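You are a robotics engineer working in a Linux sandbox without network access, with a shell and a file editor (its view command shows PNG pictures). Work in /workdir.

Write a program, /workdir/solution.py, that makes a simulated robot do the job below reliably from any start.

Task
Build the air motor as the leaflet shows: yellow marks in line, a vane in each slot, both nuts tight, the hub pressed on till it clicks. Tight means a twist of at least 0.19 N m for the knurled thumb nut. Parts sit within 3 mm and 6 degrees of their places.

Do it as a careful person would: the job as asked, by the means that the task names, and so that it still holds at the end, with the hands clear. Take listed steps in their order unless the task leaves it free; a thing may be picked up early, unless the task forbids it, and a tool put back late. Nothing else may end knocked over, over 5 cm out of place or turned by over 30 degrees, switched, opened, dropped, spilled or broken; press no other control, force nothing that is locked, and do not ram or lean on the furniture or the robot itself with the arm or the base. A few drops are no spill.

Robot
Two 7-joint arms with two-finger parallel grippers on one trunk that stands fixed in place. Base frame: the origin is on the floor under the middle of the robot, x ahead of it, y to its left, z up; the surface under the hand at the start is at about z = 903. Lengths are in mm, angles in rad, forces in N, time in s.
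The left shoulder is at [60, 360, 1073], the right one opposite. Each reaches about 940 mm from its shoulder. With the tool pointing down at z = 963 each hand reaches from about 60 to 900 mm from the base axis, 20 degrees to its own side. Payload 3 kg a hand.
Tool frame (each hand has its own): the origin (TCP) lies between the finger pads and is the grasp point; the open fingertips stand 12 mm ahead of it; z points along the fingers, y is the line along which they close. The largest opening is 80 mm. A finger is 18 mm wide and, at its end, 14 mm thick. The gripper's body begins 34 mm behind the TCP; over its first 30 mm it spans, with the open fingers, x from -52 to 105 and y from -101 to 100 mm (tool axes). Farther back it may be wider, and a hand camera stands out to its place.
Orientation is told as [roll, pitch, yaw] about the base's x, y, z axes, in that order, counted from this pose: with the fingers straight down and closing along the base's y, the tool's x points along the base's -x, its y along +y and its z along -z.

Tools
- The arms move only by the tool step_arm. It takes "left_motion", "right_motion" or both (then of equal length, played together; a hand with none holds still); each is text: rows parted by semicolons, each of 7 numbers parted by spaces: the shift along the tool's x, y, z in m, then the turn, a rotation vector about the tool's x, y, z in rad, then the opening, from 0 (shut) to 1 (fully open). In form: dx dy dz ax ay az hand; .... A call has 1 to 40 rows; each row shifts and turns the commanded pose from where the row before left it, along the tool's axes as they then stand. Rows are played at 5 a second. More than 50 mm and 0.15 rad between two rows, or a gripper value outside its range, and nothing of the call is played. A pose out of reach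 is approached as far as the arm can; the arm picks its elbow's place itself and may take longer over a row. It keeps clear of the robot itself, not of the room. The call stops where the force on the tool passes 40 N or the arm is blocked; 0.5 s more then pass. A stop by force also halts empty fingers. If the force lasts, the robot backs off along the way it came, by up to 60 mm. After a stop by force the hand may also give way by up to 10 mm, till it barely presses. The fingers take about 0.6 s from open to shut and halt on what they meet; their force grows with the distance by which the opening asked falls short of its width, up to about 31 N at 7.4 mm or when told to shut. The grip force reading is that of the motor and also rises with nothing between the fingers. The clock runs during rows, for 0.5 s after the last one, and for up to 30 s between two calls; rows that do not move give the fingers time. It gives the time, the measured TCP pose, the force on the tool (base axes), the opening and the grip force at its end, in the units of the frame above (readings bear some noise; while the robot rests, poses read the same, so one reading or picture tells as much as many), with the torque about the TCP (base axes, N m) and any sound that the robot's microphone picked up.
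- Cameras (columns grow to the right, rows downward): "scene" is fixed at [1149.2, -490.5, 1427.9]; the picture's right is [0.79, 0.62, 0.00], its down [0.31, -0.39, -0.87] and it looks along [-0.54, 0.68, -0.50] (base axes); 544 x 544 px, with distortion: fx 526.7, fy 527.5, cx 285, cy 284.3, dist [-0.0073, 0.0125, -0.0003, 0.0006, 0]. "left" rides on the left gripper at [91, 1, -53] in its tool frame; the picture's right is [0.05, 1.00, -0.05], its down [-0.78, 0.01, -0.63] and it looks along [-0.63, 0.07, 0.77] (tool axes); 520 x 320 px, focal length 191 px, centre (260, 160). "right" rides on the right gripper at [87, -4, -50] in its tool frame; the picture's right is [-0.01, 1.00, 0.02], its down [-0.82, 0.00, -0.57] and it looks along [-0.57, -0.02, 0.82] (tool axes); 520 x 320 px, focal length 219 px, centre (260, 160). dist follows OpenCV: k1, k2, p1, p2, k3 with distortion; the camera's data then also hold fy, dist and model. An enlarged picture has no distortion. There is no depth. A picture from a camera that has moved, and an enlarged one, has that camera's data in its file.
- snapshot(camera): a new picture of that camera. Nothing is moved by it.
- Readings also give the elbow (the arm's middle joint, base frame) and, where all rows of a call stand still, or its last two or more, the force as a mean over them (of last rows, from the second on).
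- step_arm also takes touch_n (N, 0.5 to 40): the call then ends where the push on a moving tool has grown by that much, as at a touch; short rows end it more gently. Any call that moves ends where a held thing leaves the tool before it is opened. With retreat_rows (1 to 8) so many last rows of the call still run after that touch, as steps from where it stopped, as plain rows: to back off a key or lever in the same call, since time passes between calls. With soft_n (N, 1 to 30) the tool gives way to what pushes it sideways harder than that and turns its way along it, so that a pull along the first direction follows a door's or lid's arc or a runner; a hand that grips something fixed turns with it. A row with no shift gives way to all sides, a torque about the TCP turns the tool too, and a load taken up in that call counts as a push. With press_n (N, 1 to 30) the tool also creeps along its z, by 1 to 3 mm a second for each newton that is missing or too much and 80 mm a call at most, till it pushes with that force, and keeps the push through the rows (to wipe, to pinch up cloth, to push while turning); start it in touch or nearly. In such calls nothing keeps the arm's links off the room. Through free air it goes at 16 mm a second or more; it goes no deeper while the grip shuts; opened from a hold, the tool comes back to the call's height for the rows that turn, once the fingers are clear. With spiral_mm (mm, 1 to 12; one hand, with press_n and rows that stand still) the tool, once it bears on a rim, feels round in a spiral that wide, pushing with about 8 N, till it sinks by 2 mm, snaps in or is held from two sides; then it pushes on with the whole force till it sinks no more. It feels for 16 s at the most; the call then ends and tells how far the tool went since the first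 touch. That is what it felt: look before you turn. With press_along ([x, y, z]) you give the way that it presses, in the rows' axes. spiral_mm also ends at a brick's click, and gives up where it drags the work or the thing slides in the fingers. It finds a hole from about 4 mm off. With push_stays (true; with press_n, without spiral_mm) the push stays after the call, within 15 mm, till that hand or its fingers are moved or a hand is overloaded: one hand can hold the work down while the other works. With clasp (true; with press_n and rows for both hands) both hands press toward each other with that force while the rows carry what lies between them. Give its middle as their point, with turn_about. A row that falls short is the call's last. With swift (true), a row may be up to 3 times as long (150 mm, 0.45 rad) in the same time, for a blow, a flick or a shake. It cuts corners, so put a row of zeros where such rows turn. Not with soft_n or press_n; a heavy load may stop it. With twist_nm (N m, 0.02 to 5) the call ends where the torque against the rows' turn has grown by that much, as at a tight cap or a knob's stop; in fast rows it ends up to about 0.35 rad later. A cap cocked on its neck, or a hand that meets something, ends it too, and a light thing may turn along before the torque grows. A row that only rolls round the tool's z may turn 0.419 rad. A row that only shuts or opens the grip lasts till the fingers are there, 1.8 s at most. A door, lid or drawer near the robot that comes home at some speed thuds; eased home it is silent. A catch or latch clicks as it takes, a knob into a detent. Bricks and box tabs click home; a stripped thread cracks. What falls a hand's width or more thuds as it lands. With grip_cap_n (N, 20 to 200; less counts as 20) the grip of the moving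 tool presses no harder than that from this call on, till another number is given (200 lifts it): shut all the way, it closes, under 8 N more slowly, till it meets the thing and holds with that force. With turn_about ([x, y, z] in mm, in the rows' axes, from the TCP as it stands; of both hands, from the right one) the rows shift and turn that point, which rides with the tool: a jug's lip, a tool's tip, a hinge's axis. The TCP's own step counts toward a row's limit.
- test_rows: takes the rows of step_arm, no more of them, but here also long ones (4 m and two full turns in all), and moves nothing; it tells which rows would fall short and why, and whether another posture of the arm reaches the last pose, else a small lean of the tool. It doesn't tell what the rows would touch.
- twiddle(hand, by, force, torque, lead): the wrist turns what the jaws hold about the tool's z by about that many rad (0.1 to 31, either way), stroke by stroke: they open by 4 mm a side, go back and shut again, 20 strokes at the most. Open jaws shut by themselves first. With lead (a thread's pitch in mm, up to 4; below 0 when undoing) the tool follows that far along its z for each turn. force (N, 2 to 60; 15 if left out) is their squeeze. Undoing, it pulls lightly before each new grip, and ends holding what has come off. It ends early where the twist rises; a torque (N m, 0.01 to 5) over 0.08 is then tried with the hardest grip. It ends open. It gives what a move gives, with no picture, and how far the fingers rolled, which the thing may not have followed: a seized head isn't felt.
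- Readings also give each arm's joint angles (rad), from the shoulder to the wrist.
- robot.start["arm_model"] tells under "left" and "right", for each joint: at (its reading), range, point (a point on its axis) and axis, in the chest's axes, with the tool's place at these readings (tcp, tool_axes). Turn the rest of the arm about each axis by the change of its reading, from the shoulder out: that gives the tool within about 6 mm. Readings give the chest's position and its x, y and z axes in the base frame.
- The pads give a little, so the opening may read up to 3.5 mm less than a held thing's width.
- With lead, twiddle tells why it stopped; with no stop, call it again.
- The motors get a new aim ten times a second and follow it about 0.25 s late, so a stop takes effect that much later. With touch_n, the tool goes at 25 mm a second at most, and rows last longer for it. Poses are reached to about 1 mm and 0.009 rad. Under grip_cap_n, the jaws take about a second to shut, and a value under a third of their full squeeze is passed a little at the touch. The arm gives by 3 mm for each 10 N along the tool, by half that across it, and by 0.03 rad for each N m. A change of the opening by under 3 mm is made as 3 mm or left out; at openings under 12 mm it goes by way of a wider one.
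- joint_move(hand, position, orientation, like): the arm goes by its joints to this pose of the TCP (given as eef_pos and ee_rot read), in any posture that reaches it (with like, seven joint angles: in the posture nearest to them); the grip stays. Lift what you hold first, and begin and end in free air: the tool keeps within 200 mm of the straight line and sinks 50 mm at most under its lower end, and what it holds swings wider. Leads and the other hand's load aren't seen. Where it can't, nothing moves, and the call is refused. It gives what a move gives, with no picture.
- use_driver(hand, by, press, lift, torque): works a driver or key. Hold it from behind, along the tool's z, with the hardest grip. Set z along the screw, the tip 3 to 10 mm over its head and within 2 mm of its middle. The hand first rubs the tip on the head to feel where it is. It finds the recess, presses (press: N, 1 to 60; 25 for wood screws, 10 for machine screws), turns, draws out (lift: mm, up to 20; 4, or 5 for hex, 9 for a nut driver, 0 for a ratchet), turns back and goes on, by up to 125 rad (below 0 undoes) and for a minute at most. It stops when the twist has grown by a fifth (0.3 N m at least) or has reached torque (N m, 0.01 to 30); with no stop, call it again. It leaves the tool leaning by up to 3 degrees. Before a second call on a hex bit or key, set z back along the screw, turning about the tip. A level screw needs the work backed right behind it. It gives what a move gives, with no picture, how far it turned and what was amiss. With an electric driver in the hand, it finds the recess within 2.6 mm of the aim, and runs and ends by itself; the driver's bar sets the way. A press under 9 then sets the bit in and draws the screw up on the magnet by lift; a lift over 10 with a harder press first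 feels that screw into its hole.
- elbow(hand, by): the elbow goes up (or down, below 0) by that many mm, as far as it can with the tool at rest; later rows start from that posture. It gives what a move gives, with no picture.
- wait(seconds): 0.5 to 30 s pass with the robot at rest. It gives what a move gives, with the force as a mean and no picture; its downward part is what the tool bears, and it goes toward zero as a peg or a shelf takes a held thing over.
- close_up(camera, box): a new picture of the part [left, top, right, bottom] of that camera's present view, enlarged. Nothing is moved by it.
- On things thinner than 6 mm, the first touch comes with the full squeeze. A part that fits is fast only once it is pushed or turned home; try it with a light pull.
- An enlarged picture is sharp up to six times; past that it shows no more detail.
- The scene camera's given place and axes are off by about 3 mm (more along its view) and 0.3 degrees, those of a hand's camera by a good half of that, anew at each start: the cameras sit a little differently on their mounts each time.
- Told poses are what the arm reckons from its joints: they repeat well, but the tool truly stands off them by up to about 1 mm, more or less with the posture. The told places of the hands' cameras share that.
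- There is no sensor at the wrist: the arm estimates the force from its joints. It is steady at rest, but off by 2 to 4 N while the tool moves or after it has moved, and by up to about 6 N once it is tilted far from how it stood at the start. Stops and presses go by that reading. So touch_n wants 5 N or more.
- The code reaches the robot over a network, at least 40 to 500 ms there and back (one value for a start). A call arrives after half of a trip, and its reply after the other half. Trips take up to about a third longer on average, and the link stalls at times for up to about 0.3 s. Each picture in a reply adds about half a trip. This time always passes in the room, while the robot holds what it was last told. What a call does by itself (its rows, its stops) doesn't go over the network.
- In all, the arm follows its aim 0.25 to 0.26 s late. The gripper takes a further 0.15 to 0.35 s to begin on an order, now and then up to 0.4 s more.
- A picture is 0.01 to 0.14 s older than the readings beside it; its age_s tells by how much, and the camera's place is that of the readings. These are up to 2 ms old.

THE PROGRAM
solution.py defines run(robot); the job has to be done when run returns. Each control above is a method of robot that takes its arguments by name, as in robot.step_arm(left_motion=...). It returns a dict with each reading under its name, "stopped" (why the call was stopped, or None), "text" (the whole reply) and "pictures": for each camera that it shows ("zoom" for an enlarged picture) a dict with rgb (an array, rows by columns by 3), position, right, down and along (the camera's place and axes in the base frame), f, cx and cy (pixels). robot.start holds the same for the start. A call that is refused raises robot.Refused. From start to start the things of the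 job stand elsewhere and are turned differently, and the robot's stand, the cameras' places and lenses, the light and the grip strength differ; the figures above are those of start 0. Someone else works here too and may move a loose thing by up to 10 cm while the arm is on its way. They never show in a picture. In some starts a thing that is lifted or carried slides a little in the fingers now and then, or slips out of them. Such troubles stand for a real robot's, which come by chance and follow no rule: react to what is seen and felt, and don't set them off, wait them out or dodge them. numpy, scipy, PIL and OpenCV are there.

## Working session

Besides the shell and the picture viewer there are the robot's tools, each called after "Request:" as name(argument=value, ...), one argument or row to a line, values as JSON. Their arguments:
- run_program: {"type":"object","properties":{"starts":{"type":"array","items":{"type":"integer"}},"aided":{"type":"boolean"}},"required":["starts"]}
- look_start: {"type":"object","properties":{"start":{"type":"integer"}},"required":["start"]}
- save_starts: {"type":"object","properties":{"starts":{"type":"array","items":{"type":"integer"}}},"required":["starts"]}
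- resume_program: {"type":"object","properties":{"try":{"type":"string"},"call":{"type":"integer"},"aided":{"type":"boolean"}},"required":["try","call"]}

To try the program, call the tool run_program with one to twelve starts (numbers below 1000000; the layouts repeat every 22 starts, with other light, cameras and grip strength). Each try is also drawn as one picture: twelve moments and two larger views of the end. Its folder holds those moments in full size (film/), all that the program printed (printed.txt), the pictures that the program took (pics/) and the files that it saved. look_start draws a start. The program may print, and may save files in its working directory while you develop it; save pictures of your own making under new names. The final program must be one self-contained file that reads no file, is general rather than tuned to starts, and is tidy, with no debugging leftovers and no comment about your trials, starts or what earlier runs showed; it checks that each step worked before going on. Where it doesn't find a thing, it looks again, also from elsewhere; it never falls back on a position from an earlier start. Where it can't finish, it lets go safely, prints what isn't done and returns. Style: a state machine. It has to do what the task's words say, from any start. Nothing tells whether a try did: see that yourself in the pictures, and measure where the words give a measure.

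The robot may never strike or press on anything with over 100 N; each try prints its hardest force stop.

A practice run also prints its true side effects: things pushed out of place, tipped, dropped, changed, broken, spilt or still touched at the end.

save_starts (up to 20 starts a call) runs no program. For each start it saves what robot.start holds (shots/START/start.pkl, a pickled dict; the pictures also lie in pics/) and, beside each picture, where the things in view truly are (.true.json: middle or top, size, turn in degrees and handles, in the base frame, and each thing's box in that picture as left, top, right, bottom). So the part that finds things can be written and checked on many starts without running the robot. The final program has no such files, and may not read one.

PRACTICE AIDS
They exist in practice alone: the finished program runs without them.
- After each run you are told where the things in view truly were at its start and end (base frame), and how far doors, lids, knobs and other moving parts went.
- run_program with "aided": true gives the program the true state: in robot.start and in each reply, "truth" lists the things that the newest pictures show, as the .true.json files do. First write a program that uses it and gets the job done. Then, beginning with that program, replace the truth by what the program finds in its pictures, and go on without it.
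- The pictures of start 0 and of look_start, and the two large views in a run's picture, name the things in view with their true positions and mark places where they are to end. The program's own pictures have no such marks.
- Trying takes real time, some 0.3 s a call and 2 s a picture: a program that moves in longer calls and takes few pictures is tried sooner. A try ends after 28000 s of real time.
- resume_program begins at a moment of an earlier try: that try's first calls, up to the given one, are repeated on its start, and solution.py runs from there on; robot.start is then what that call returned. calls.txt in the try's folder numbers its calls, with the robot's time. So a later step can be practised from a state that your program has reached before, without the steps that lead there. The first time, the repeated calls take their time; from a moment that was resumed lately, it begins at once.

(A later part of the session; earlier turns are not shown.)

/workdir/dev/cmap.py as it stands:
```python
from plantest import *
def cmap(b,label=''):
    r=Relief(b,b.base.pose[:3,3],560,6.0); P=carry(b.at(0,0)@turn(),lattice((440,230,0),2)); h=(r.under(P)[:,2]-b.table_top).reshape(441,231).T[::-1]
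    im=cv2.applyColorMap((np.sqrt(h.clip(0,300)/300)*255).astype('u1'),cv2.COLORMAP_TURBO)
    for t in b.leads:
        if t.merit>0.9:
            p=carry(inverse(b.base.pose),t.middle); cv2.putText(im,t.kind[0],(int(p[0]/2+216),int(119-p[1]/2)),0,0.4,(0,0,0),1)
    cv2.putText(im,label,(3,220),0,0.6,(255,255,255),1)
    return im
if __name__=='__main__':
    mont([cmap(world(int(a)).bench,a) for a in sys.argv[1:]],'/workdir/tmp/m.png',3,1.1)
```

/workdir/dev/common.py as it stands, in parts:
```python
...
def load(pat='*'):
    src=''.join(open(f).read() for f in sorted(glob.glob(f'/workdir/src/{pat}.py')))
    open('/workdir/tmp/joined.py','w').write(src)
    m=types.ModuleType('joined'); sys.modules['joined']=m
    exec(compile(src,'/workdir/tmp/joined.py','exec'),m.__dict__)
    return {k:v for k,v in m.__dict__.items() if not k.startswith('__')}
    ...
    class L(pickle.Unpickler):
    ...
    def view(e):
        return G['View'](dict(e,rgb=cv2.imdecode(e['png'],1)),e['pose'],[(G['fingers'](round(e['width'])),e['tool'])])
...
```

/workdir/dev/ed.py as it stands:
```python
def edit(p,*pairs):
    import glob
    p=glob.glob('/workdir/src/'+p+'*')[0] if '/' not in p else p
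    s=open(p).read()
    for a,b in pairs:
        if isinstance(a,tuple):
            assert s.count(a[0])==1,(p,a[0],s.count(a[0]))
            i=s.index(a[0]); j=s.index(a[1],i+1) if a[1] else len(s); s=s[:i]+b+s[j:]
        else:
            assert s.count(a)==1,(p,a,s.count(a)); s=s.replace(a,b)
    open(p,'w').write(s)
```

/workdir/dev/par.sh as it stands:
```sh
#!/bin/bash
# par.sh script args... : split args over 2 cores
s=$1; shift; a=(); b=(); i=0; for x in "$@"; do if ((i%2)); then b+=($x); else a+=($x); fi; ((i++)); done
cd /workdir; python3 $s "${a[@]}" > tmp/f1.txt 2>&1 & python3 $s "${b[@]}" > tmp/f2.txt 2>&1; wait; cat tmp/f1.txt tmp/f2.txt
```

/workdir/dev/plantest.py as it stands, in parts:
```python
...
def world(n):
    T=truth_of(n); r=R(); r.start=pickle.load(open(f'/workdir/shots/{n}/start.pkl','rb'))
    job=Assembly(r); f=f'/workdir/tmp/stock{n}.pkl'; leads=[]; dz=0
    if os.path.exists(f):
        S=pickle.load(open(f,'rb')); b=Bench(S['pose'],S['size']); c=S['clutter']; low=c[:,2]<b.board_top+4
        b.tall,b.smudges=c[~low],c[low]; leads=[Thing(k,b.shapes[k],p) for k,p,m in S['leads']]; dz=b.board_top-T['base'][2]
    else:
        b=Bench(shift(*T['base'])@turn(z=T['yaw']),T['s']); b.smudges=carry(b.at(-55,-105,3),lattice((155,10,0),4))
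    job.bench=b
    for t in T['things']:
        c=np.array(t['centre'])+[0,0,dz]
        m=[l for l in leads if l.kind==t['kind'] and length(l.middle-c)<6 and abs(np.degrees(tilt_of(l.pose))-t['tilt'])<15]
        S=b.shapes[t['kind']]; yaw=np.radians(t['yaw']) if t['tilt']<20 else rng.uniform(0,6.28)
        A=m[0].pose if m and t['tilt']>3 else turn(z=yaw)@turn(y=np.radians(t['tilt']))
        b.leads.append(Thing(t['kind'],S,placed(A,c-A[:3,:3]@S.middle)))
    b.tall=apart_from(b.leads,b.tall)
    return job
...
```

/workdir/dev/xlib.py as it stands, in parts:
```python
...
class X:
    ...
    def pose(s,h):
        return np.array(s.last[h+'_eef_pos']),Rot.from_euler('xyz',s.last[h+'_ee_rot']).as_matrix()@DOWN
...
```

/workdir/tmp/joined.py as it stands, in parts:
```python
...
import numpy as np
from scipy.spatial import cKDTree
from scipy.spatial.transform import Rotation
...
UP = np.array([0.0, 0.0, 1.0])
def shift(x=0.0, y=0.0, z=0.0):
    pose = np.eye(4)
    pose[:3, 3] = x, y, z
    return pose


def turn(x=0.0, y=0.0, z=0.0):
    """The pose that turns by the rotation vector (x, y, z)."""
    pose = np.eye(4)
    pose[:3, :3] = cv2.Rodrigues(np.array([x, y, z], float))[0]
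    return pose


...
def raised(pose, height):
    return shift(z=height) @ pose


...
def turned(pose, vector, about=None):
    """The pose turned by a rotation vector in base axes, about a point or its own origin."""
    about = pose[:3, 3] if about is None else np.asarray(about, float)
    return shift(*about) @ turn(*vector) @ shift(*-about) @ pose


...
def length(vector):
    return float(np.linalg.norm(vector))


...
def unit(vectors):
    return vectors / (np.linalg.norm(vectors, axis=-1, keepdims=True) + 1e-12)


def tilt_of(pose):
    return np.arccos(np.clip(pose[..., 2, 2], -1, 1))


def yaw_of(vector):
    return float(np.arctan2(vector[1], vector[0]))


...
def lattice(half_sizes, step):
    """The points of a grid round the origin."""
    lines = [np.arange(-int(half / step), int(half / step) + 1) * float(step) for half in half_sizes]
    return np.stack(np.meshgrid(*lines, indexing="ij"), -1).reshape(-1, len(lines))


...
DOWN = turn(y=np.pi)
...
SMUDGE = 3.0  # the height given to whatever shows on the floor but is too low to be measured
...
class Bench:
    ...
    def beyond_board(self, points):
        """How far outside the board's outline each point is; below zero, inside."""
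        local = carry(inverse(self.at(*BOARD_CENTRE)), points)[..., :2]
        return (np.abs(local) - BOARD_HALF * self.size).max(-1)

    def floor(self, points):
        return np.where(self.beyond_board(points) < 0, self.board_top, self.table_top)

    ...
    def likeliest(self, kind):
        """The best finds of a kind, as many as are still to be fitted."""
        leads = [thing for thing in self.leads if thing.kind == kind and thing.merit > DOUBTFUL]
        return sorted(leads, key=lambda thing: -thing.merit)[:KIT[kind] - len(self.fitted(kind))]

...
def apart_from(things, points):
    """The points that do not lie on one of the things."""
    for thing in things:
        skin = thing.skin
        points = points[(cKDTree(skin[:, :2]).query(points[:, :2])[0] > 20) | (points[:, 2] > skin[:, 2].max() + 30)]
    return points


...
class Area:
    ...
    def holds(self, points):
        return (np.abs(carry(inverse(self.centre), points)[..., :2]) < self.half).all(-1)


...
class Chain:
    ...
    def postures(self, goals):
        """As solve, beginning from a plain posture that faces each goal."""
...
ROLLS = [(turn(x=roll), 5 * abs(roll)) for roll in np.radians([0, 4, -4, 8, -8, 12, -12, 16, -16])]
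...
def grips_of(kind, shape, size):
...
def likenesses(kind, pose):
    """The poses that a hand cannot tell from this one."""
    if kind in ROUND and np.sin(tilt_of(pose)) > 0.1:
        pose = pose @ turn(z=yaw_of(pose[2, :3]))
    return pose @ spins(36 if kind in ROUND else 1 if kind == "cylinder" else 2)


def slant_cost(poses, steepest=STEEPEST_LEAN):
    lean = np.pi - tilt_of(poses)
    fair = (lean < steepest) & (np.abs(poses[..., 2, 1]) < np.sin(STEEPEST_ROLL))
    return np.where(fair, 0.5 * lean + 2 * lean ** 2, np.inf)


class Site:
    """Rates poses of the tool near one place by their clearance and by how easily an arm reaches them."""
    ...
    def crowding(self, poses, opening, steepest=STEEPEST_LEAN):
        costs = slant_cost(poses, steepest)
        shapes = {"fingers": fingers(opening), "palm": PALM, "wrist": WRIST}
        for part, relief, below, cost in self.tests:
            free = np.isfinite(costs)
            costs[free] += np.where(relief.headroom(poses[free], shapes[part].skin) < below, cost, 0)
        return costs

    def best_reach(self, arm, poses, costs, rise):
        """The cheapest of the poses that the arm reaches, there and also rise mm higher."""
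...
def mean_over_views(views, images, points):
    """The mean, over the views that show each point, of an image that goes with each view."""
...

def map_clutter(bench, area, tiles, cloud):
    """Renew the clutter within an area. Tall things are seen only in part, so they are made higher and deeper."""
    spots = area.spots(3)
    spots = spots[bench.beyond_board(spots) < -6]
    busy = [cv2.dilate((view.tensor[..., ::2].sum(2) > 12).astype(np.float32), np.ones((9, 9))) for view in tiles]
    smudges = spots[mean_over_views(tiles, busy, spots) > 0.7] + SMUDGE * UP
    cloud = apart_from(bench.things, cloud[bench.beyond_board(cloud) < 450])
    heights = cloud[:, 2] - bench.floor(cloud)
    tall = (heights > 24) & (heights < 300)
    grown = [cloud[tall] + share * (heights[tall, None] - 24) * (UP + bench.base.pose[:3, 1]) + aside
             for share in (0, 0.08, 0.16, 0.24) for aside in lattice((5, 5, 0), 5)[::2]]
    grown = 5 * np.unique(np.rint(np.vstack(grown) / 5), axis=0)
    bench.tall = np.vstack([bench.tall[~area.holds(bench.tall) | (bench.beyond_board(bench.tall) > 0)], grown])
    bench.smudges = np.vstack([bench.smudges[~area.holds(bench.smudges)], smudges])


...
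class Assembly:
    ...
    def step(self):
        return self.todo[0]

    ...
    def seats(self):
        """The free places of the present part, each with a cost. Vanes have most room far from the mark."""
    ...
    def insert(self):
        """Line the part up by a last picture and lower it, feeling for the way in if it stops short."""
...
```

View /workdir/tmp/m.png

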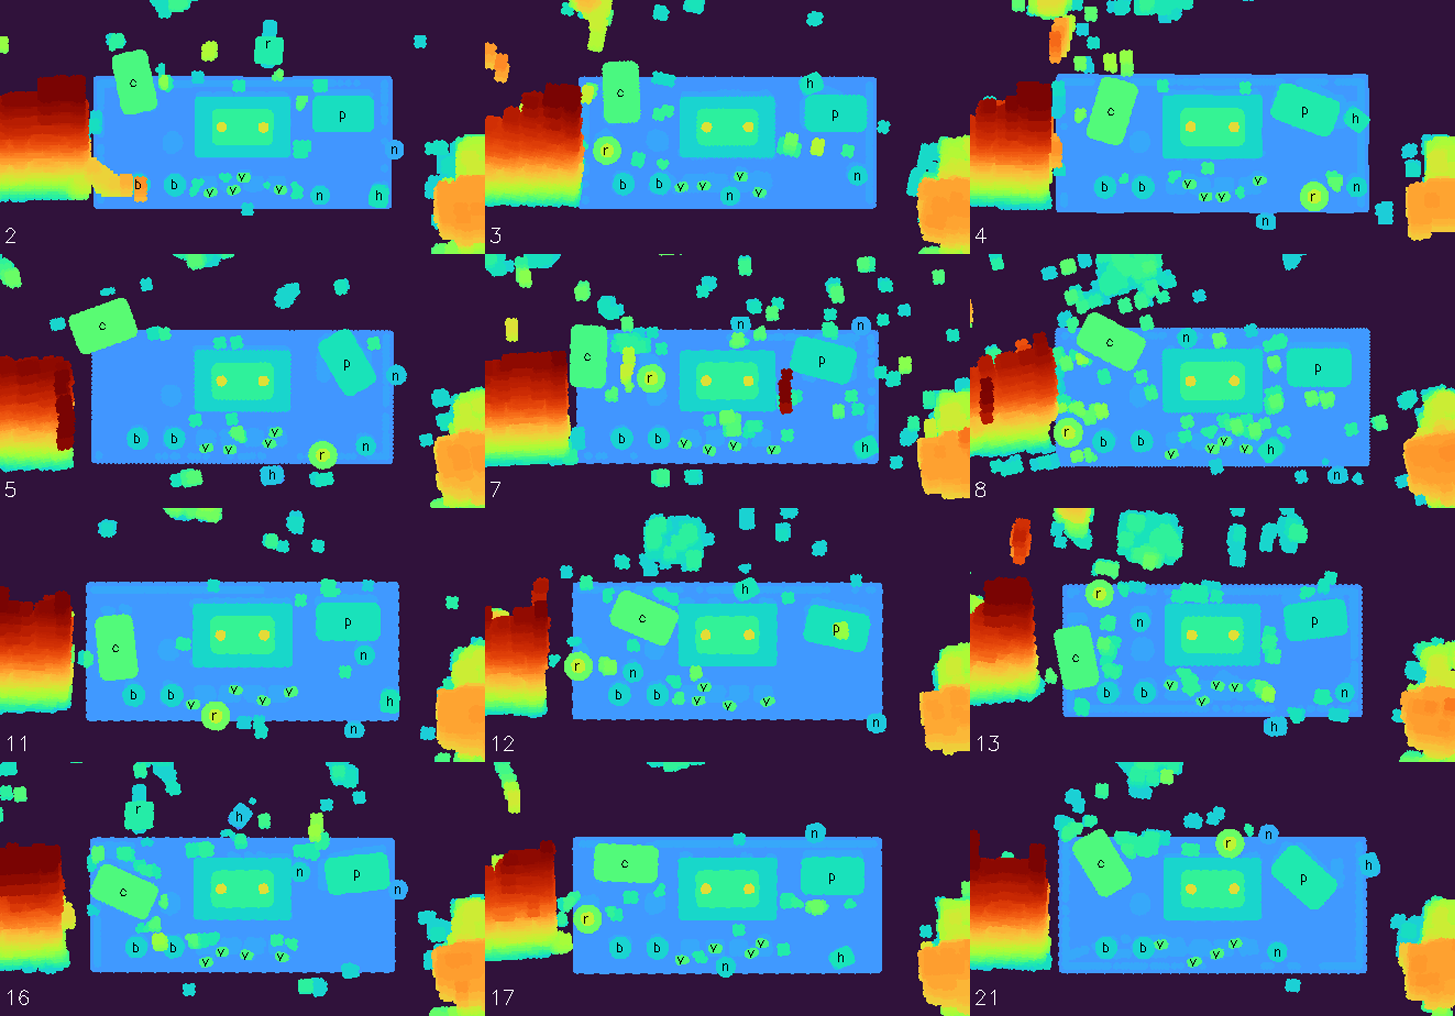

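```bash
cd /workdir && cat > tmp/e.py <<'EOF'
import sys; sys.path.insert(0,'dev')
from ed import edit
edit('a_',('from scipy.spatial import cKDTree','from scipy import ndimage\nfrom scipy.spatial import cKDTree'))
edit('g_',(('def map_clutter(',None),'''def tall_bodies(bench, cloud):
    """The points of large things beside the board. These are seen only in part, so they are made higher and deeper."""
    heights, edge = cloud[:, 2] - bench.floor(cloud), bench.beyond_board(cloud)
    cloud = apart_from(bench.things, cloud[(heights > 24) & (heights < 300) & (edge > -15) & (edge < 450)])
    if not len(cloud):
        return cloud
    cells = tuple(((cloud - cloud.min(0)) // 10).astype(int).T)
    filled = np.zeros(np.max(cells, axis=1) + 1, bool)
    filled[cells] = True
    bodies = ndimage.label(filled, np.ones((3, 3, 3)))[0]
    cloud = cloud[np.bincount(bodies.ravel())[bodies[cells]] > 50]
    grown = [cloud + share * (cloud[:, 2:] - bench.table_top - 24) * (UP + bench.base.pose[:3, 1]) + aside
             for share in (0, 0.08, 0.16, 0.24) for aside in lattice((5, 5, 0), 5)[::2]]
    return 5 * np.unique(np.rint(np.vstack(grown) / 5), axis=0)


def map_clutter(bench, area, tiles, cloud):
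    """Add the tall things round an area, and renew what shows on the board within it."""
    spots = area.spots(3)
    spots = spots[bench.beyond_board(spots) < -6]
    busy = [cv2.dilate((view.tensor[..., ::2].sum(2) > 12).astype(np.float32), np.ones((9, 9))) for view in tiles]
    smudges = spots[mean_over_views(tiles, busy, spots) > 0.7] + SMUDGE * UP
    bench.smudges = np.vstack([bench.smudges[~area.holds(bench.smudges)], smudges])
    bench.tall = np.unique(np.vstack([bench.tall, tall_bodies(bench, cloud)]), axis=0)
'''))
edit('/workdir/dev/plantest.py',("    b.tall=apart_from(b.leads,b.tall)","    if leads: b.tall=tall_bodies(b,pickle.load(open(f,'rb'))['cloud'])"))
EOF
python3 tmp/e.py; python3 dev/cmap.py 2 3 4 5 7 8 11 12 13 16 17 21
```

```text
(no output)
```

View /workdir/tmp/m.png

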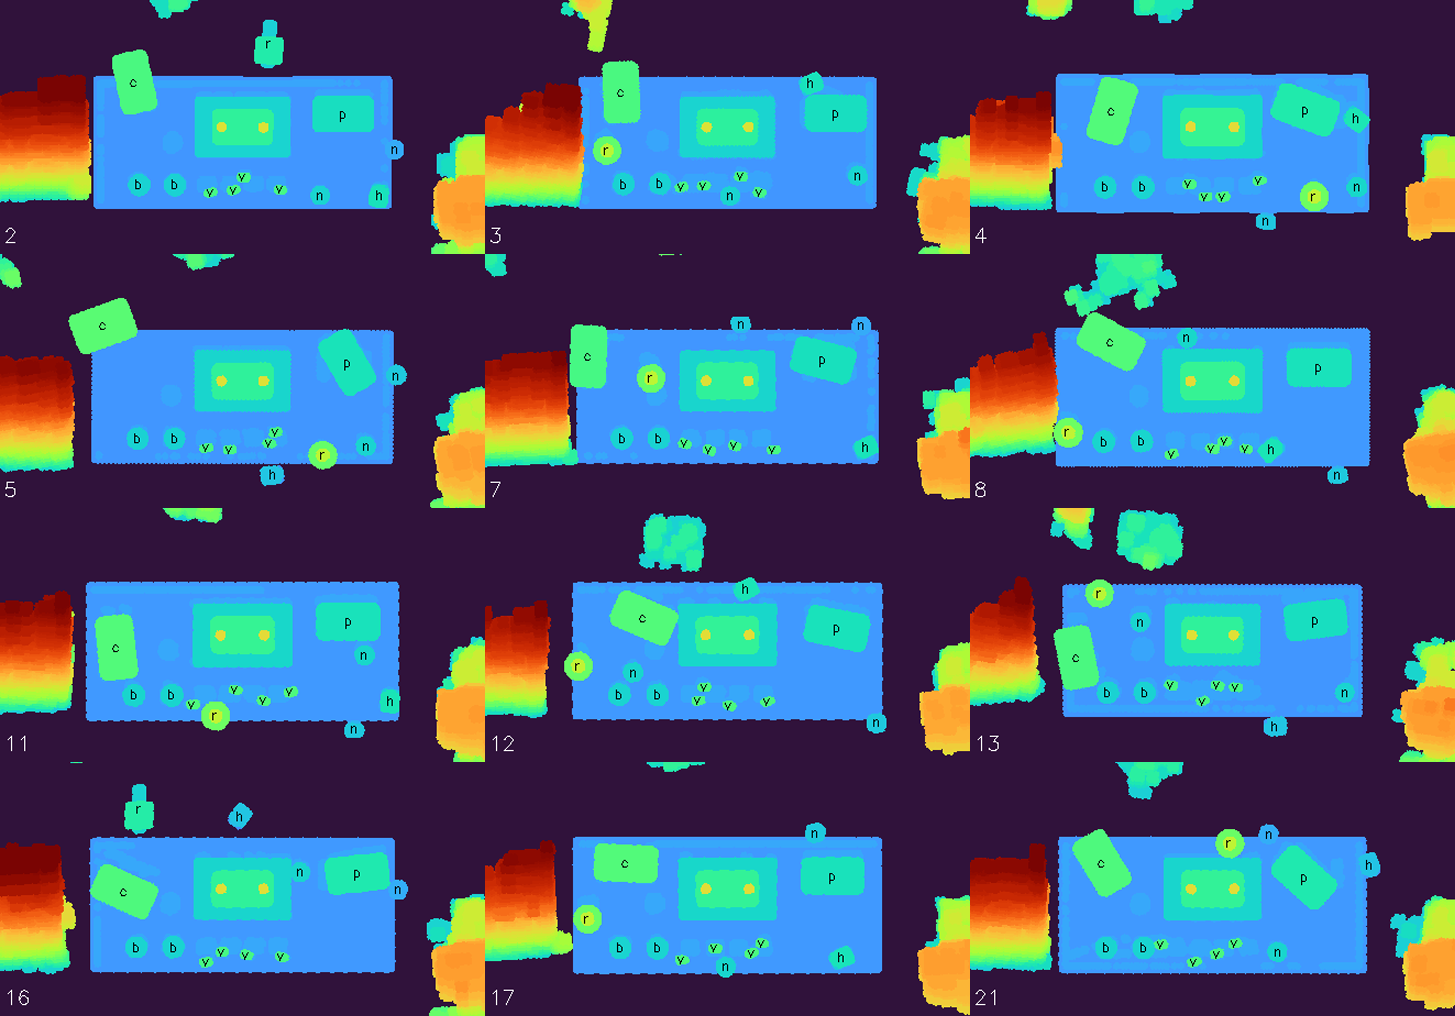

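```bash
cd /workdir && timeout 570 dev/par.sh dev/plantest.py 0 2 3 4 5 7 8 11 12 13 16 17 18 21 15 19
```

```text
0 rot:l2.0/19 cyl:l4.3/30 van:r2.5/16 van:l1.6/8 hub:l3.5/19>r0.1/0 10s
3 rot:l2.5/30 cyl:l5.1/30>l0.6/0 van:l2.2/16 pla:NONE hub:NONE 25s
5 cyl:NONE van:r3.6/22 van:r2.0/16 nut:r4.1/13>r0.1/0 hub:r1.0/10>BAD 23s
8 nut:l2.9/32>r0.1/0 hub:r3.3/38>BAD 14s
12 cyl:r2.0/12>r0.5/0 van:r2.2/16 nut:NONE hub:NONE 76s
16 rot:NONE hub:NONE 56s
18 cyl:r2.7/8 hub:r3.8/42>r0.1/0 12s
15 cyl:r2.5/22 van:r2.4/16 hub:NONE 29s
2 rot:r2.0/27>r0.6/8 cyl:l3.9/14 van:r2.3/16 nut:r3.2/8 hub:r4.4/36>r0.1/0 20s
4 cyl:l3.3/19>r0.1/0>l4.0/19 van:r2.6/17 van:r1.7/16 van:r1.7/16 nut:l3.1/36>r0.2/0 hub:r4.1/23>BAD 15s
7 cyl:r4.9/30>r0.3/0 nut:r2.6/7>r3.7/52 hub:r3.0/36>r0.1/0 21s
11 cyl:l4.3/22>l0.5/0 van:l2.3/14 nut:l2.9/32>r0.1/0 hub:r4.7/43>l0.1/0 22s
13 bea:l0.1/0>l0.1/0>l0.1/0>l0.1/0>l0.1/0 cyl:l3.7/22>r0.1/0>l2.2/22 van:l3.4/16 van:l3.3/16 van:l4.8/22 van:l3.5/16 pla:r1.1/8>l1.6/22 hub:l1.7/12>BAD 47s
17 cyl:r2.1/23>r0.5/0 nut:r2.4/8>r0.1/0 hub:r3.1/37>r0.1/0 22s
21 van:l2.0/16 nut:r2.6/14 hub:NONE 44s
19 van:l2.4/11 hub:NONE 36s
```

```bash
cd /workdir && cat > dev/why.py <<'EOF'
from plantest import *
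def upto(n,kind,which=None):
    job=world(n); b=job.bench
    while job.step.kind!=kind:
        th=b.likeliest(job.step.kind)[0]; th.pose=min(job.seats(),key=lambda s:s[1])[0]; b.leads.remove(th); b.built.append(th); job.todo.pop(0)
    job.thing=max(b.likeliest(kind),key=lambda t:tilt_of(t.pose)); return job
def why(job):
    b,thing=job.bench,job.thing
    print(' ',thing.kind,thing.middle,'axis',thing.pose[:3,2],'x',thing.pose[:3,0],'dist',[round(length((thing.middle-a.chain.shoulder)[:2])) for a in job.arms])
    grips=grips_of(thing.kind,thing.shape,b.size); holds=np.array([g.pose for g in grips])[:,None]
    slacks=np.array([s for s,_ in ROLLS]); depths=np.array([shift(z=g.depth) for g in grips])[:,None]
    picks=((likenesses(thing.kind,thing.pose)@holds)[:,:,None]@(depths@slacks@np.linalg.inv(depths))[:,None]).reshape(len(grips),-1,4,4)
    here=Site(b,thing.middle,thing); N=np.zeros(5,int); best=[]
    for g,P in zip(grips,picks):
        P=P[np.tile(np.abs(slacks[:,2,1])<=g.steepest_roll,len(P)//len(slacks))]
        P=P[np.isfinite(slant_cost(P))]
        if not len(P): continue
        c=here.crowding(P,g.opening); r=np.zeros(len(P),bool); r2=r.copy()
        for a in job.arms:
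            if length((thing.middle-a.chain.shoulder)[:2])<1000: r|=a.chain.postures(P)[1]&a.chain.postures(raised(P,35))[1]
        N+=[len(P),np.isfinite(c).sum(),r.sum(),(r&np.isfinite(c)).sum(),sum(np.isfinite(here.best_reach(a,P,c,35).cost) for a in job.arms)]
    print('  slant/free/reach/both/grips',N)
    for a in job.arms:
        d=unit((thing.middle-a.chain.shoulder)*[1,1,0]); L=np.arange(0,80,5)
        P=np.array([turned(shift(*thing.middle+35*UP)@turn(z=yaw_of(d))@DOWN,np.cross(d,UP)*np.radians(l)) for l in L])
        print('  ',a.name,'dir',d[:2],'leans',L[a.chain.postures(P)[1]])
if __name__=='__main__':
    for a in sys.argv[1:]:
        n,k=a.split(':'); print(a); why(upto(int(n),k))
EOF
timeout 570 dev/par.sh dev/why.py 3:plate 3:hub 5:cylinder 12:nut 12:hub 16:rotor 16:hub 21:hub 15:hub 19:hub | grep -v "leans \[\]"
```

```text
3:plate
  plate [852.   -40.   921.38] axis [0. 0. 1.] x [-0.19  0.98  0.  ] dist [887, 855]
  slant/free/reach/both/grips [980 517  89   0   0]
   left dir [ 0.89 -0.45] leans [30 35 40 45 50 55 60 65 70]
   right dir [0.93 0.37] leans [20 25 30 35 40 45 50 55 60 65]
5:cylinder
  cylinder [901.   -58.   924.92] axis [0.32 0.05 0.95] x [ 0.16 -0.99 -0.  ] dist [939, 894]
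  slant/free/reach/both/grips [770 364   0   0   0]
   right dir [0.94 0.34] leans [30 35 40 45 50 55 60 65 70]
12:hub
  hub [ 825.   -184.    921.71] axis [-0.36  0.93 -0.02] x [-0.8  -0.32 -0.51] dist [939, 785]
  slant/free/reach/both/grips [5472  165 2191    0    0]
   right dir [0.97 0.22] leans [ 0  5 10 15 20 25 30 35 40 45 50 55]
16:hub
  hub [ 913.   -161.    918.84] axis [-0.75  0.66 -0.05] x [-0.6  -0.7  -0.39] dist [1000, 876]
  slant/free/reach/both/grips [5460  368  815    0    0]
   right dir [0.97 0.23] leans [25 30 35 40 45 50 55 60 65 70]
15:hub
  hub [ 678. -496.  901.] axis [-0.13 -0.99  0.  ] x [-0. -0. -1.] dist [1056, 633]
  slant/free/reach/both/grips [5574  534 4439  492   49]
   right dir [ 0.98 -0.21] leans [ 0  5 10 15 20 25 30 35 40 45]
3:hub
  hub [895.    15.   918.38] axis [-0.56  0.83 -0.01] x [-0.71 -0.48 -0.51] dist [903, 916]
  slant/free/reach/both/grips [5562 1173  687    0    0]
   left dir [ 0.92 -0.38] leans [35 40 45 50 55 60 65 70 75]
   right dir [0.91 0.41] leans [40 45 50 55 60 65 70 75]
12:nut
  nut [ 571.   -408.    908.71] axis [-0.76  0.07  0.65] x [-0.65  0.04 -0.76] dist [922, 513]
  slant/free/reach/both/grips [7344    0 5484    0    0]
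   left dir [ 0.55 -0.83] leans [45 50 55 60 65 70]
   right dir [ 1.   -0.09] leans [ 0  5 10 15 20 25 30 35 40]
16:rotor
  rotor [938.    21.   927.84] axis [ 1.   -0.06  0.01] x [0.05 0.87 0.5 ] dist [941, 957]
  slant/free/reach/both/grips [5111 1927  130    0    0]
21:hub
  hub [ 775.   -192.    900.24] axis [-0.93 -0.37 -0.02] x [ 0.3  -0.71 -0.64] dist [903, 735]
  slant/free/reach/both/grips [5472    0 1928    0    0]
   left dir [ 0.79 -0.61] leans [35 40 45 50 55 60 65 70 75]
   right dir [0.97 0.23] leans [ 0  5 10 15 20 25 30 35 40 45 50]
19:hub
  hub [820.  91. 925.] axis [-0.79 -0.62  0.  ] x [-0. -0. -1.] dist [806, 884]
  slant/free/reach/both/grips [5574  185 2527    0    0]
   left dir [ 0.94 -0.33] leans [ 5 10 15 20 25 30 35 40 45 50 55 60]
   right dir [0.86 0.51] leans [30 35 40 45 50 55 60 65 70]
```

```bash
cd /workdir && ls && wc -l src/*.py && cat mk.sh
```

```text
__pycache__
dev
mk.sh
pics
runs
shots
solution.py
src
start0
tmp
  219 src/a_geometry.py
   86 src/b_parts.py
  174 src/c_vision.py
  129 src/d_bench.py
  195 src/e_arm.py
  287 src/f_plan.py
  313 src/g_find.py
  504 src/h_states.py
 1907 total
#!/bin/bash
# mk.sh [python lines appended] : dev build with harness.  mk.sh final : clean build
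cd /workdir
if [ "$1" = final ]; then cat src/*.py > solution.py; else
(echo 'import os; os.environ["OPENBLAS_NUM_THREADS"]="1"'; cat src/*.py dev/harness.py; echo 'cv2.setNumThreads(1)'; echo "$1") > solution.py; fi
python3 -m py_compile solution.py
```

```bash
cd /workdir && cat src/a_geometry.py src/b_parts.py
```

```text
import itertools
from collections import Counter
from dataclasses import dataclass
from enum import Enum, auto
from functools import lru_cache

import cv2
import numpy as np
from scipy import ndimage
from scipy.spatial import cKDTree
from scipy.spatial.transform import Rotation

# ---------------------------------------------------------------- poses

UP = np.array([0.0, 0.0, 1.0])


def shift(x=0.0, y=0.0, z=0.0):
    pose = np.eye(4)
    pose[:3, 3] = x, y, z
    return pose


def turn(x=0.0, y=0.0, z=0.0):
    """The pose that turns by the rotation vector (x, y, z)."""
    pose = np.eye(4)
    pose[:3, :3] = cv2.Rodrigues(np.array([x, y, z], float))[0]
    return pose


def inverse(pose):
    out = np.eye(4)
    out[:3, :3] = pose[:3, :3].T
    out[:3, 3] = -pose[:3, 3] @ pose[:3, :3]
    return out


def carry(pose, points):
    return np.asarray(points, float) @ pose[:3, :3].T + pose[:3, 3]


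def raised(pose, height):
    return shift(z=height) @ pose


def placed(pose, point):
    """The same orientation at another place."""
    out = pose.copy()
    out[:3, 3] = point
    return out


def turned(pose, vector, about=None):
    """The pose turned by a rotation vector in base axes, about a point or its own origin."""
    about = pose[:3, 3] if about is None else np.asarray(about, float)
    return shift(*about) @ turn(*vector) @ shift(*-about) @ pose


def turn_between(start, end):
    """The rotation vector, in base axes, from one pose to another."""
    return Rotation.from_matrix(end[:3, :3] @ start[:3, :3].T).as_rotvec()


def length(vector):
    return float(np.linalg.norm(vector))


def gap(one, other):
    """How far apart two poses are, in mm at a hand's breadth from their origins."""
    return length((one - other)[:3, 3]) + 100 * length(turn_between(one, other))


def unit(vectors):
    return vectors / (np.linalg.norm(vectors, axis=-1, keepdims=True) + 1e-12)


def tilt_of(pose):
    return np.arccos(np.clip(pose[..., 2, 2], -1, 1))


def yaw_of(vector):
    return float(np.arctan2(vector[1], vector[0]))


def wrapped(angle, period=2 * np.pi):
    return (angle + period / 2) % period - period / 2


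def spread_over(low, high, step):
    return np.linspace(low, high, int(np.ceil((high - low) / step)) + 1)


def lattice(half_sizes, step):
    """The points of a grid round the origin."""
    lines = [np.arange(-int(half / step), int(half / step) + 1) * float(step) for half in half_sizes]
    return np.stack(np.meshgrid(*lines, indexing="ij"), -1).reshape(-1, len(lines))


def spins(count):
    return np.array([turn(z=2 * np.pi * k / count) for k in range(count)])


DOWN = turn(y=np.pi)

# ---------------------------------------------------------------- shapes


class Block:
    """A box with rounded upright corners; with full rounding, a cylinder."""

    def __init__(self, half_x, half_y, low, high, radius=0.0, at=(0.0, 0.0), yaw=0.0):
        self.half = np.array([half_x, half_y], float)
        self.low, self.high, self.radius, self.at, self.yaw = low, high, radius, np.array(at), yaw
        self.pose = turn(z=yaw) @ shift(*at)
        signs = np.array([[1, 1], [-1, 1], [-1, -1], [1, -1]])
        corners = np.unique(signs * (self.half - radius), axis=0)
        self.corners = carry(self.pose, np.c_[corners, np.zeros(len(corners))])
        angles = yaw + np.linspace(0, 2 * np.pi, 24 if radius else 4, endpoint=False)
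        sides = np.c_[np.cos(angles), np.sin(angles), 0 * angles]
        self.normals = np.vstack([sides, UP, -UP])
        self.offsets = np.r_[(sides @ self.corners.T).max(1) + 0.99 * radius, high, -low]

    def scaled(self, size):
        return Block(*self.half * size, self.low * size, self.high * size, self.radius * size, self.at * size, self.yaw)

    def hides(self, points, eye, margin):
        """Which of the points the block, grown by margin, hides from the eye."""
        outside = points @ self.normals.T - self.offsets - margin
        rate = (eye - points) @ self.normals.T + 1e-9
        crossing = -outside / rate
        enter = np.where(rate < 0, crossing, 0).max(1)
        leave = np.where(rate > 0, crossing, 1).min(1)
        return np.maximum(enter, 0) < np.minimum(leave, 1)

    def distance(self, points):
        local = carry(inverse(self.pose), points)
        over = np.abs(local[..., :2]) - self.half + self.radius
        side = np.linalg.norm(np.maximum(over, 0), axis=-1) + np.minimum(over.max(-1), 0) - self.radius
        end = np.maximum(self.low - local[..., 2], local[..., 2] - self.high)
        return np.hypot(np.maximum(side, 0), np.maximum(end, 0)) + np.minimum(np.maximum(side, end), 0)

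    def rim(self, z):
        """The outline at one height, as a polyline."""
        inner, points = self.half - self.radius, []
        for k, sign in enumerate(([1, 1], [-1, 1], [-1, -1], [1, -1])):
            angles = (k + np.linspace(0, 1, 13)) * np.pi / 2
            points.append(sign * inner + self.radius * np.c_[np.cos(angles), np.sin(angles)])
        points = np.vstack(points + [points[0][:1]])
        return carry(self.pose, np.c_[points, np.full(len(points), z)])

    def skin(self, step):
        """Points spread over the block's surface."""
        face = np.array(list(itertools.product(*(spread_over(-half, half, step) for half in self.half), [self.low])))
        face = carry(self.pose, face)
        face = face[self.distance(face) < 1e-6]
        wall = along(self.rim(0), step)[0]
        return np.vstack([face, face + (self.high - self.low) * UP,
                          *(wall + z * UP for z in spread_over(self.low, self.high, step))])

    def flanks(self, eye, step):
        """Points on the upright edges and outlines that the eye sees."""
        feet = self.corners
        if self.radius:
            away = (eye - feet) * [1, 1, 0]
            cos = np.minimum(self.radius / (np.linalg.norm(away, axis=1, keepdims=True) + 1e-9), 1)
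            ahead = unit(away)
            across = ahead[:, [1, 0, 2]] * [-1, 1, 0] * np.sqrt(1 - cos ** 2)
            feet = np.vstack([feet + self.radius * (ahead * cos + side * across) for side in (-1, 1)])
        count = max(1, int((self.high - self.low) / step + 0.37))
        heights = self.low + (np.arange(count) + 0.5) / count * (self.high - self.low)
        return (feet[:, None] + heights[:, None] * UP).reshape(-1, 3)


def rod(radius, low, high, at=(0.0, 0.0)):
    return Block(radius, radius, low, high, radius, at)


def ring(radius, z, at=(0.0, 0.0), start=0.0, end=2 * np.pi):
    angles = np.linspace(start, end, 73)
    return np.c_[at[0] + radius * np.cos(angles), at[1] + radius * np.sin(angles), np.full(73, z)]


def along(line, step):
    """Evenly spread points of a polyline, and its direction at each."""
    line = np.asarray(line, float)
    run = np.r_[0, np.cumsum(np.linalg.norm(np.diff(line, axis=0), axis=1))]
    count = max(1, int(run[-1] / step + 0.37))
    marks = (np.arange(count) + 0.5) / count * run[-1]
    before, after = (np.column_stack([np.interp(marks + d, run, c) for c in line.T]) for d in (-0.05, 0.05))
    return (before + after) / 2, unit(after - before)


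class Shape:
    """A part: blocks for its bulk and polylines for the edges that pictures show of it."""

    def __init__(self, blocks, lines=(), step=3.0):
        self.blocks, self.lines = blocks, lines
        self.height = max(block.high for block in blocks)
        self.middle = np.array([0, 0, self.height / 2])
        skin = np.vstack([block.skin(step) for block in blocks])
        self.skin = skin[np.sum([block.distance(skin) < 0.01 for block in blocks], axis=0) < 2]
        self.reach = float(np.linalg.norm(self.skin - self.middle, axis=1).max())
        self.sampled = {}

    def hides(self, points, eye, margin):
        return np.any([block.hides(points, eye, margin) for block in self.blocks], axis=0)

    def all_edges(self, eye, step):
        if step not in self.sampled:
            self.sampled[step] = [np.vstack(a) for a in zip(*(along(line, step) for line in self.lines))]
        points, ways = self.sampled[step]
        flanks = np.vstack([block.flanks(eye, step) for block in self.blocks])
        return np.vstack([points, flanks]), np.vstack([ways, np.tile(UP, (len(flanks), 1))])

    def edges(self, eye, step):
        """Points and directions of the edges in sight of an eye, all in the shape's frame."""
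        points, ways = self.all_edges(eye, step)
        seen = ~self.hides(points, eye, -0.1)
        return points[seen], ways[seen]


# ---------------------------------------------------------------- the gripper

FINGERTIP = 12.0
WIDEST = 80.0
PALM = Shape([Block(18.5, 101, -58, -34, 4), Block(26, 103, -75, -58, 8), Block(31, 104, -106, -75, 10),
              Block(17, 16.5, -80, -45, at=(-36, 0)), Block(14, 14, -90, -50, at=(96, 0)),
              Block(48, 14, -104, -64, at=(70, 0))], step=7.0)
WRIST = Shape([rod(62, -250, -106), rod(92, -150, -110)], step=20.0)


@lru_cache(maxsize=None)
def fingers(opening):
    sections = [(8.8, 0, 14.4, -5.5, 9.5), (6.8, 0, 14.4, 9.5, FINGERTIP), (9.3, 8.3, 19.0, -11, -5.5),
                (9.8, 11, 22.5, -17, -11), (10.6, 11, 26.4, -34, -17)]
    return Shape([Block(half, (outer - inner) / 2, low, high, at=(0, side * (opening + inner + outer) / 2))
                  for side in (-1, 1) for half, inner, outer, low, high in sections], step=3.5)


def fingertip_edges(opening):
    """The edges of the fingertips as the hand's own camera sees them."""
    edges = [[(8.66, 9.43, -4.5), (8.66, 9.43, 7)], [(8.66, 14.35, -4.5), (8.66, 14.35, 7)],
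             [(8.66, 2, -5.52), (8.66, 14, -5.52)], [(-8.66, 1.5, -5.52), (-8.66, 7.7, -5.52)],
             [(-8, 8.29, -5.52), (8, 8.29, -5.52)], [(6.7, 1.5, 11.32), (6.7, 13.5, 11.32)]]
    cores = [Block(1, 1, -1, 0, at=(0, side * (opening / 2 + 5))) for side in (-1, 1)]
    return Shape(cores, [(np.array(edge) + [0, opening / 2, 0]) * [1, side, 1] for edge in edges for side in (-1, 1)])


# ---------------------------------------------------------------- the kit, at its nominal size

KIT = {"cylinder": 1, "plate": 1, "bearing": 2, "hub": 1, "vane": 4, "rotor": 1, "nut": 2}
TABLE_HEIGHT = 901.0
BOARD_CENTRE, BOARD_HALF, BOARD_THICKNESS = np.array([0.0, -30.0]), np.array([280.0, 120.0]), 12.0
STUD_X, STUD_TOP = 40.0, 99.0
DECK, CYLINDER_TOP, PLATE_TOP, POCKET_DEPTH = 32.0, 71.7, 84.7, 8.0
ROTOR_FOOT, ROTOR_FACE, ROTOR_LENGTH = 24.2, 46.8, 79.0
SHAFT_TOP = ROTOR_FOOT + ROTOR_LENGTH
VANE_RADIUS, HUB_BORE = 14.7, 14.0
VANE_HOLDER = Shape([Block(9, 5, 0, 11)])


def kit_shapes(size):
    """Every shape stands on its own z = 0; the yellow marks face its -y."""
    studs = [(side * STUD_X, 0) for side in (-1, 1)]
    quarters = np.arange(4) * np.pi / 2

    def slab(low, high):
        return Block(52, 28, low, high, 7.4)

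    foot, deck = Block(84.4, 51.4, 0, 16), slab(16, DECK)
    stripe = [[(x, -28, DECK), (x, -28, 16), (x, -48, 16)] for x in (-4.1, 4.1)]
    base = ([foot, deck, *(rod(3, DECK, STUD_TOP, at) for at in studs)],
            [foot.rim(0), foot.rim(16), deck.rim(16), deck.rim(DECK), ring(15.3, DECK), *stripe])

    bearing = [rod(13.9, 0, 7.9)], [ring(13.8, 0), *(ring(r, 7.9) for r in (13.8, 11.74, 8.03, 6.85))]

    slots = [line for side in (-1, 1) for line in (
        [(8, side * 3.05, ROTOR_FACE), (19.5, side * 3.05, ROTOR_FACE)],
        [(8, side * 2.25, 7.8), (19.5, side * 2.25, 7.8)],
        [(19.9, side * 2.25, 7.8), (19.9, side * 2.25, ROTOR_FACE - 1)])]
    rotor = ([rod(19.96, 7.8, ROTOR_FACE), rod(6, 0, ROTOR_LENGTH)],
             [ring(4.8, 0), ring(6, 1.2), ring(4.8, ROTOR_LENGTH), ring(6, ROTOR_LENGTH - 1.2),
              *(ring(19.96, z, start=a + 0.17, end=a + 1.4) for a in quarters for z in (7.8, ROTOR_FACE)),
              *(carry(turn(z=a), line) for a in quarters for line in slots)])

    body = slab(0, 39.7)
    faces = [line for z in (0, 39.7) for line in (body.rim(z), ring(22.5, z, (0, 2.3)), *(ring(4.47, z, at) for at in studs))]
    cylinder = [body], [*faces, *([(x, -28, 0), (x, -28, 39.7), (x, -23.5, 39.7)] for x in (-4.1, 4.1))]

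    blade = Block(6.1, 1.92, 0, 38.6)
    vane = [blade], [blade.rim(0), blade.rim(38.6)]

    lid = slab(0, 13)
    plate = [lid], [lid.rim(0), lid.rim(13), ring(15.3, 13), ring(7, 0), *(ring(3.3, z, at) for at in studs for z in (0, 13))]

    nut = ([rod(11.6, 5.2, 15.7), rod(6.9, 0, 5.2)],
           [ring(11.6, 15.7), ring(11.6, 5.2), ring(6.9, 0), ring(3.3, 0), ring(3.3, 15.7)])

    dogs = [Block(2.66, 3, 23.55, 29.75, at=(7.32, 0), yaw=k * 2 * np.pi / 3) for k in range(3)]
    hub = ([rod(10.95, 0, 23.55), *dogs],
           [ring(10.95, 0), ring(10.95, 23.55), ring(7.3, 0), *(dog.rim(29.75) for dog in dogs)])

    drawn = dict(base=base, bearing=bearing, rotor=rotor, cylinder=cylinder, vane=vane, plate=plate, nut=nut, hub=hub)
    return {name: Shape([block.scaled(size) for block in blocks], [np.array(line) * size for line in lines])
            for name, (blocks, lines) in drawn.items()}
```

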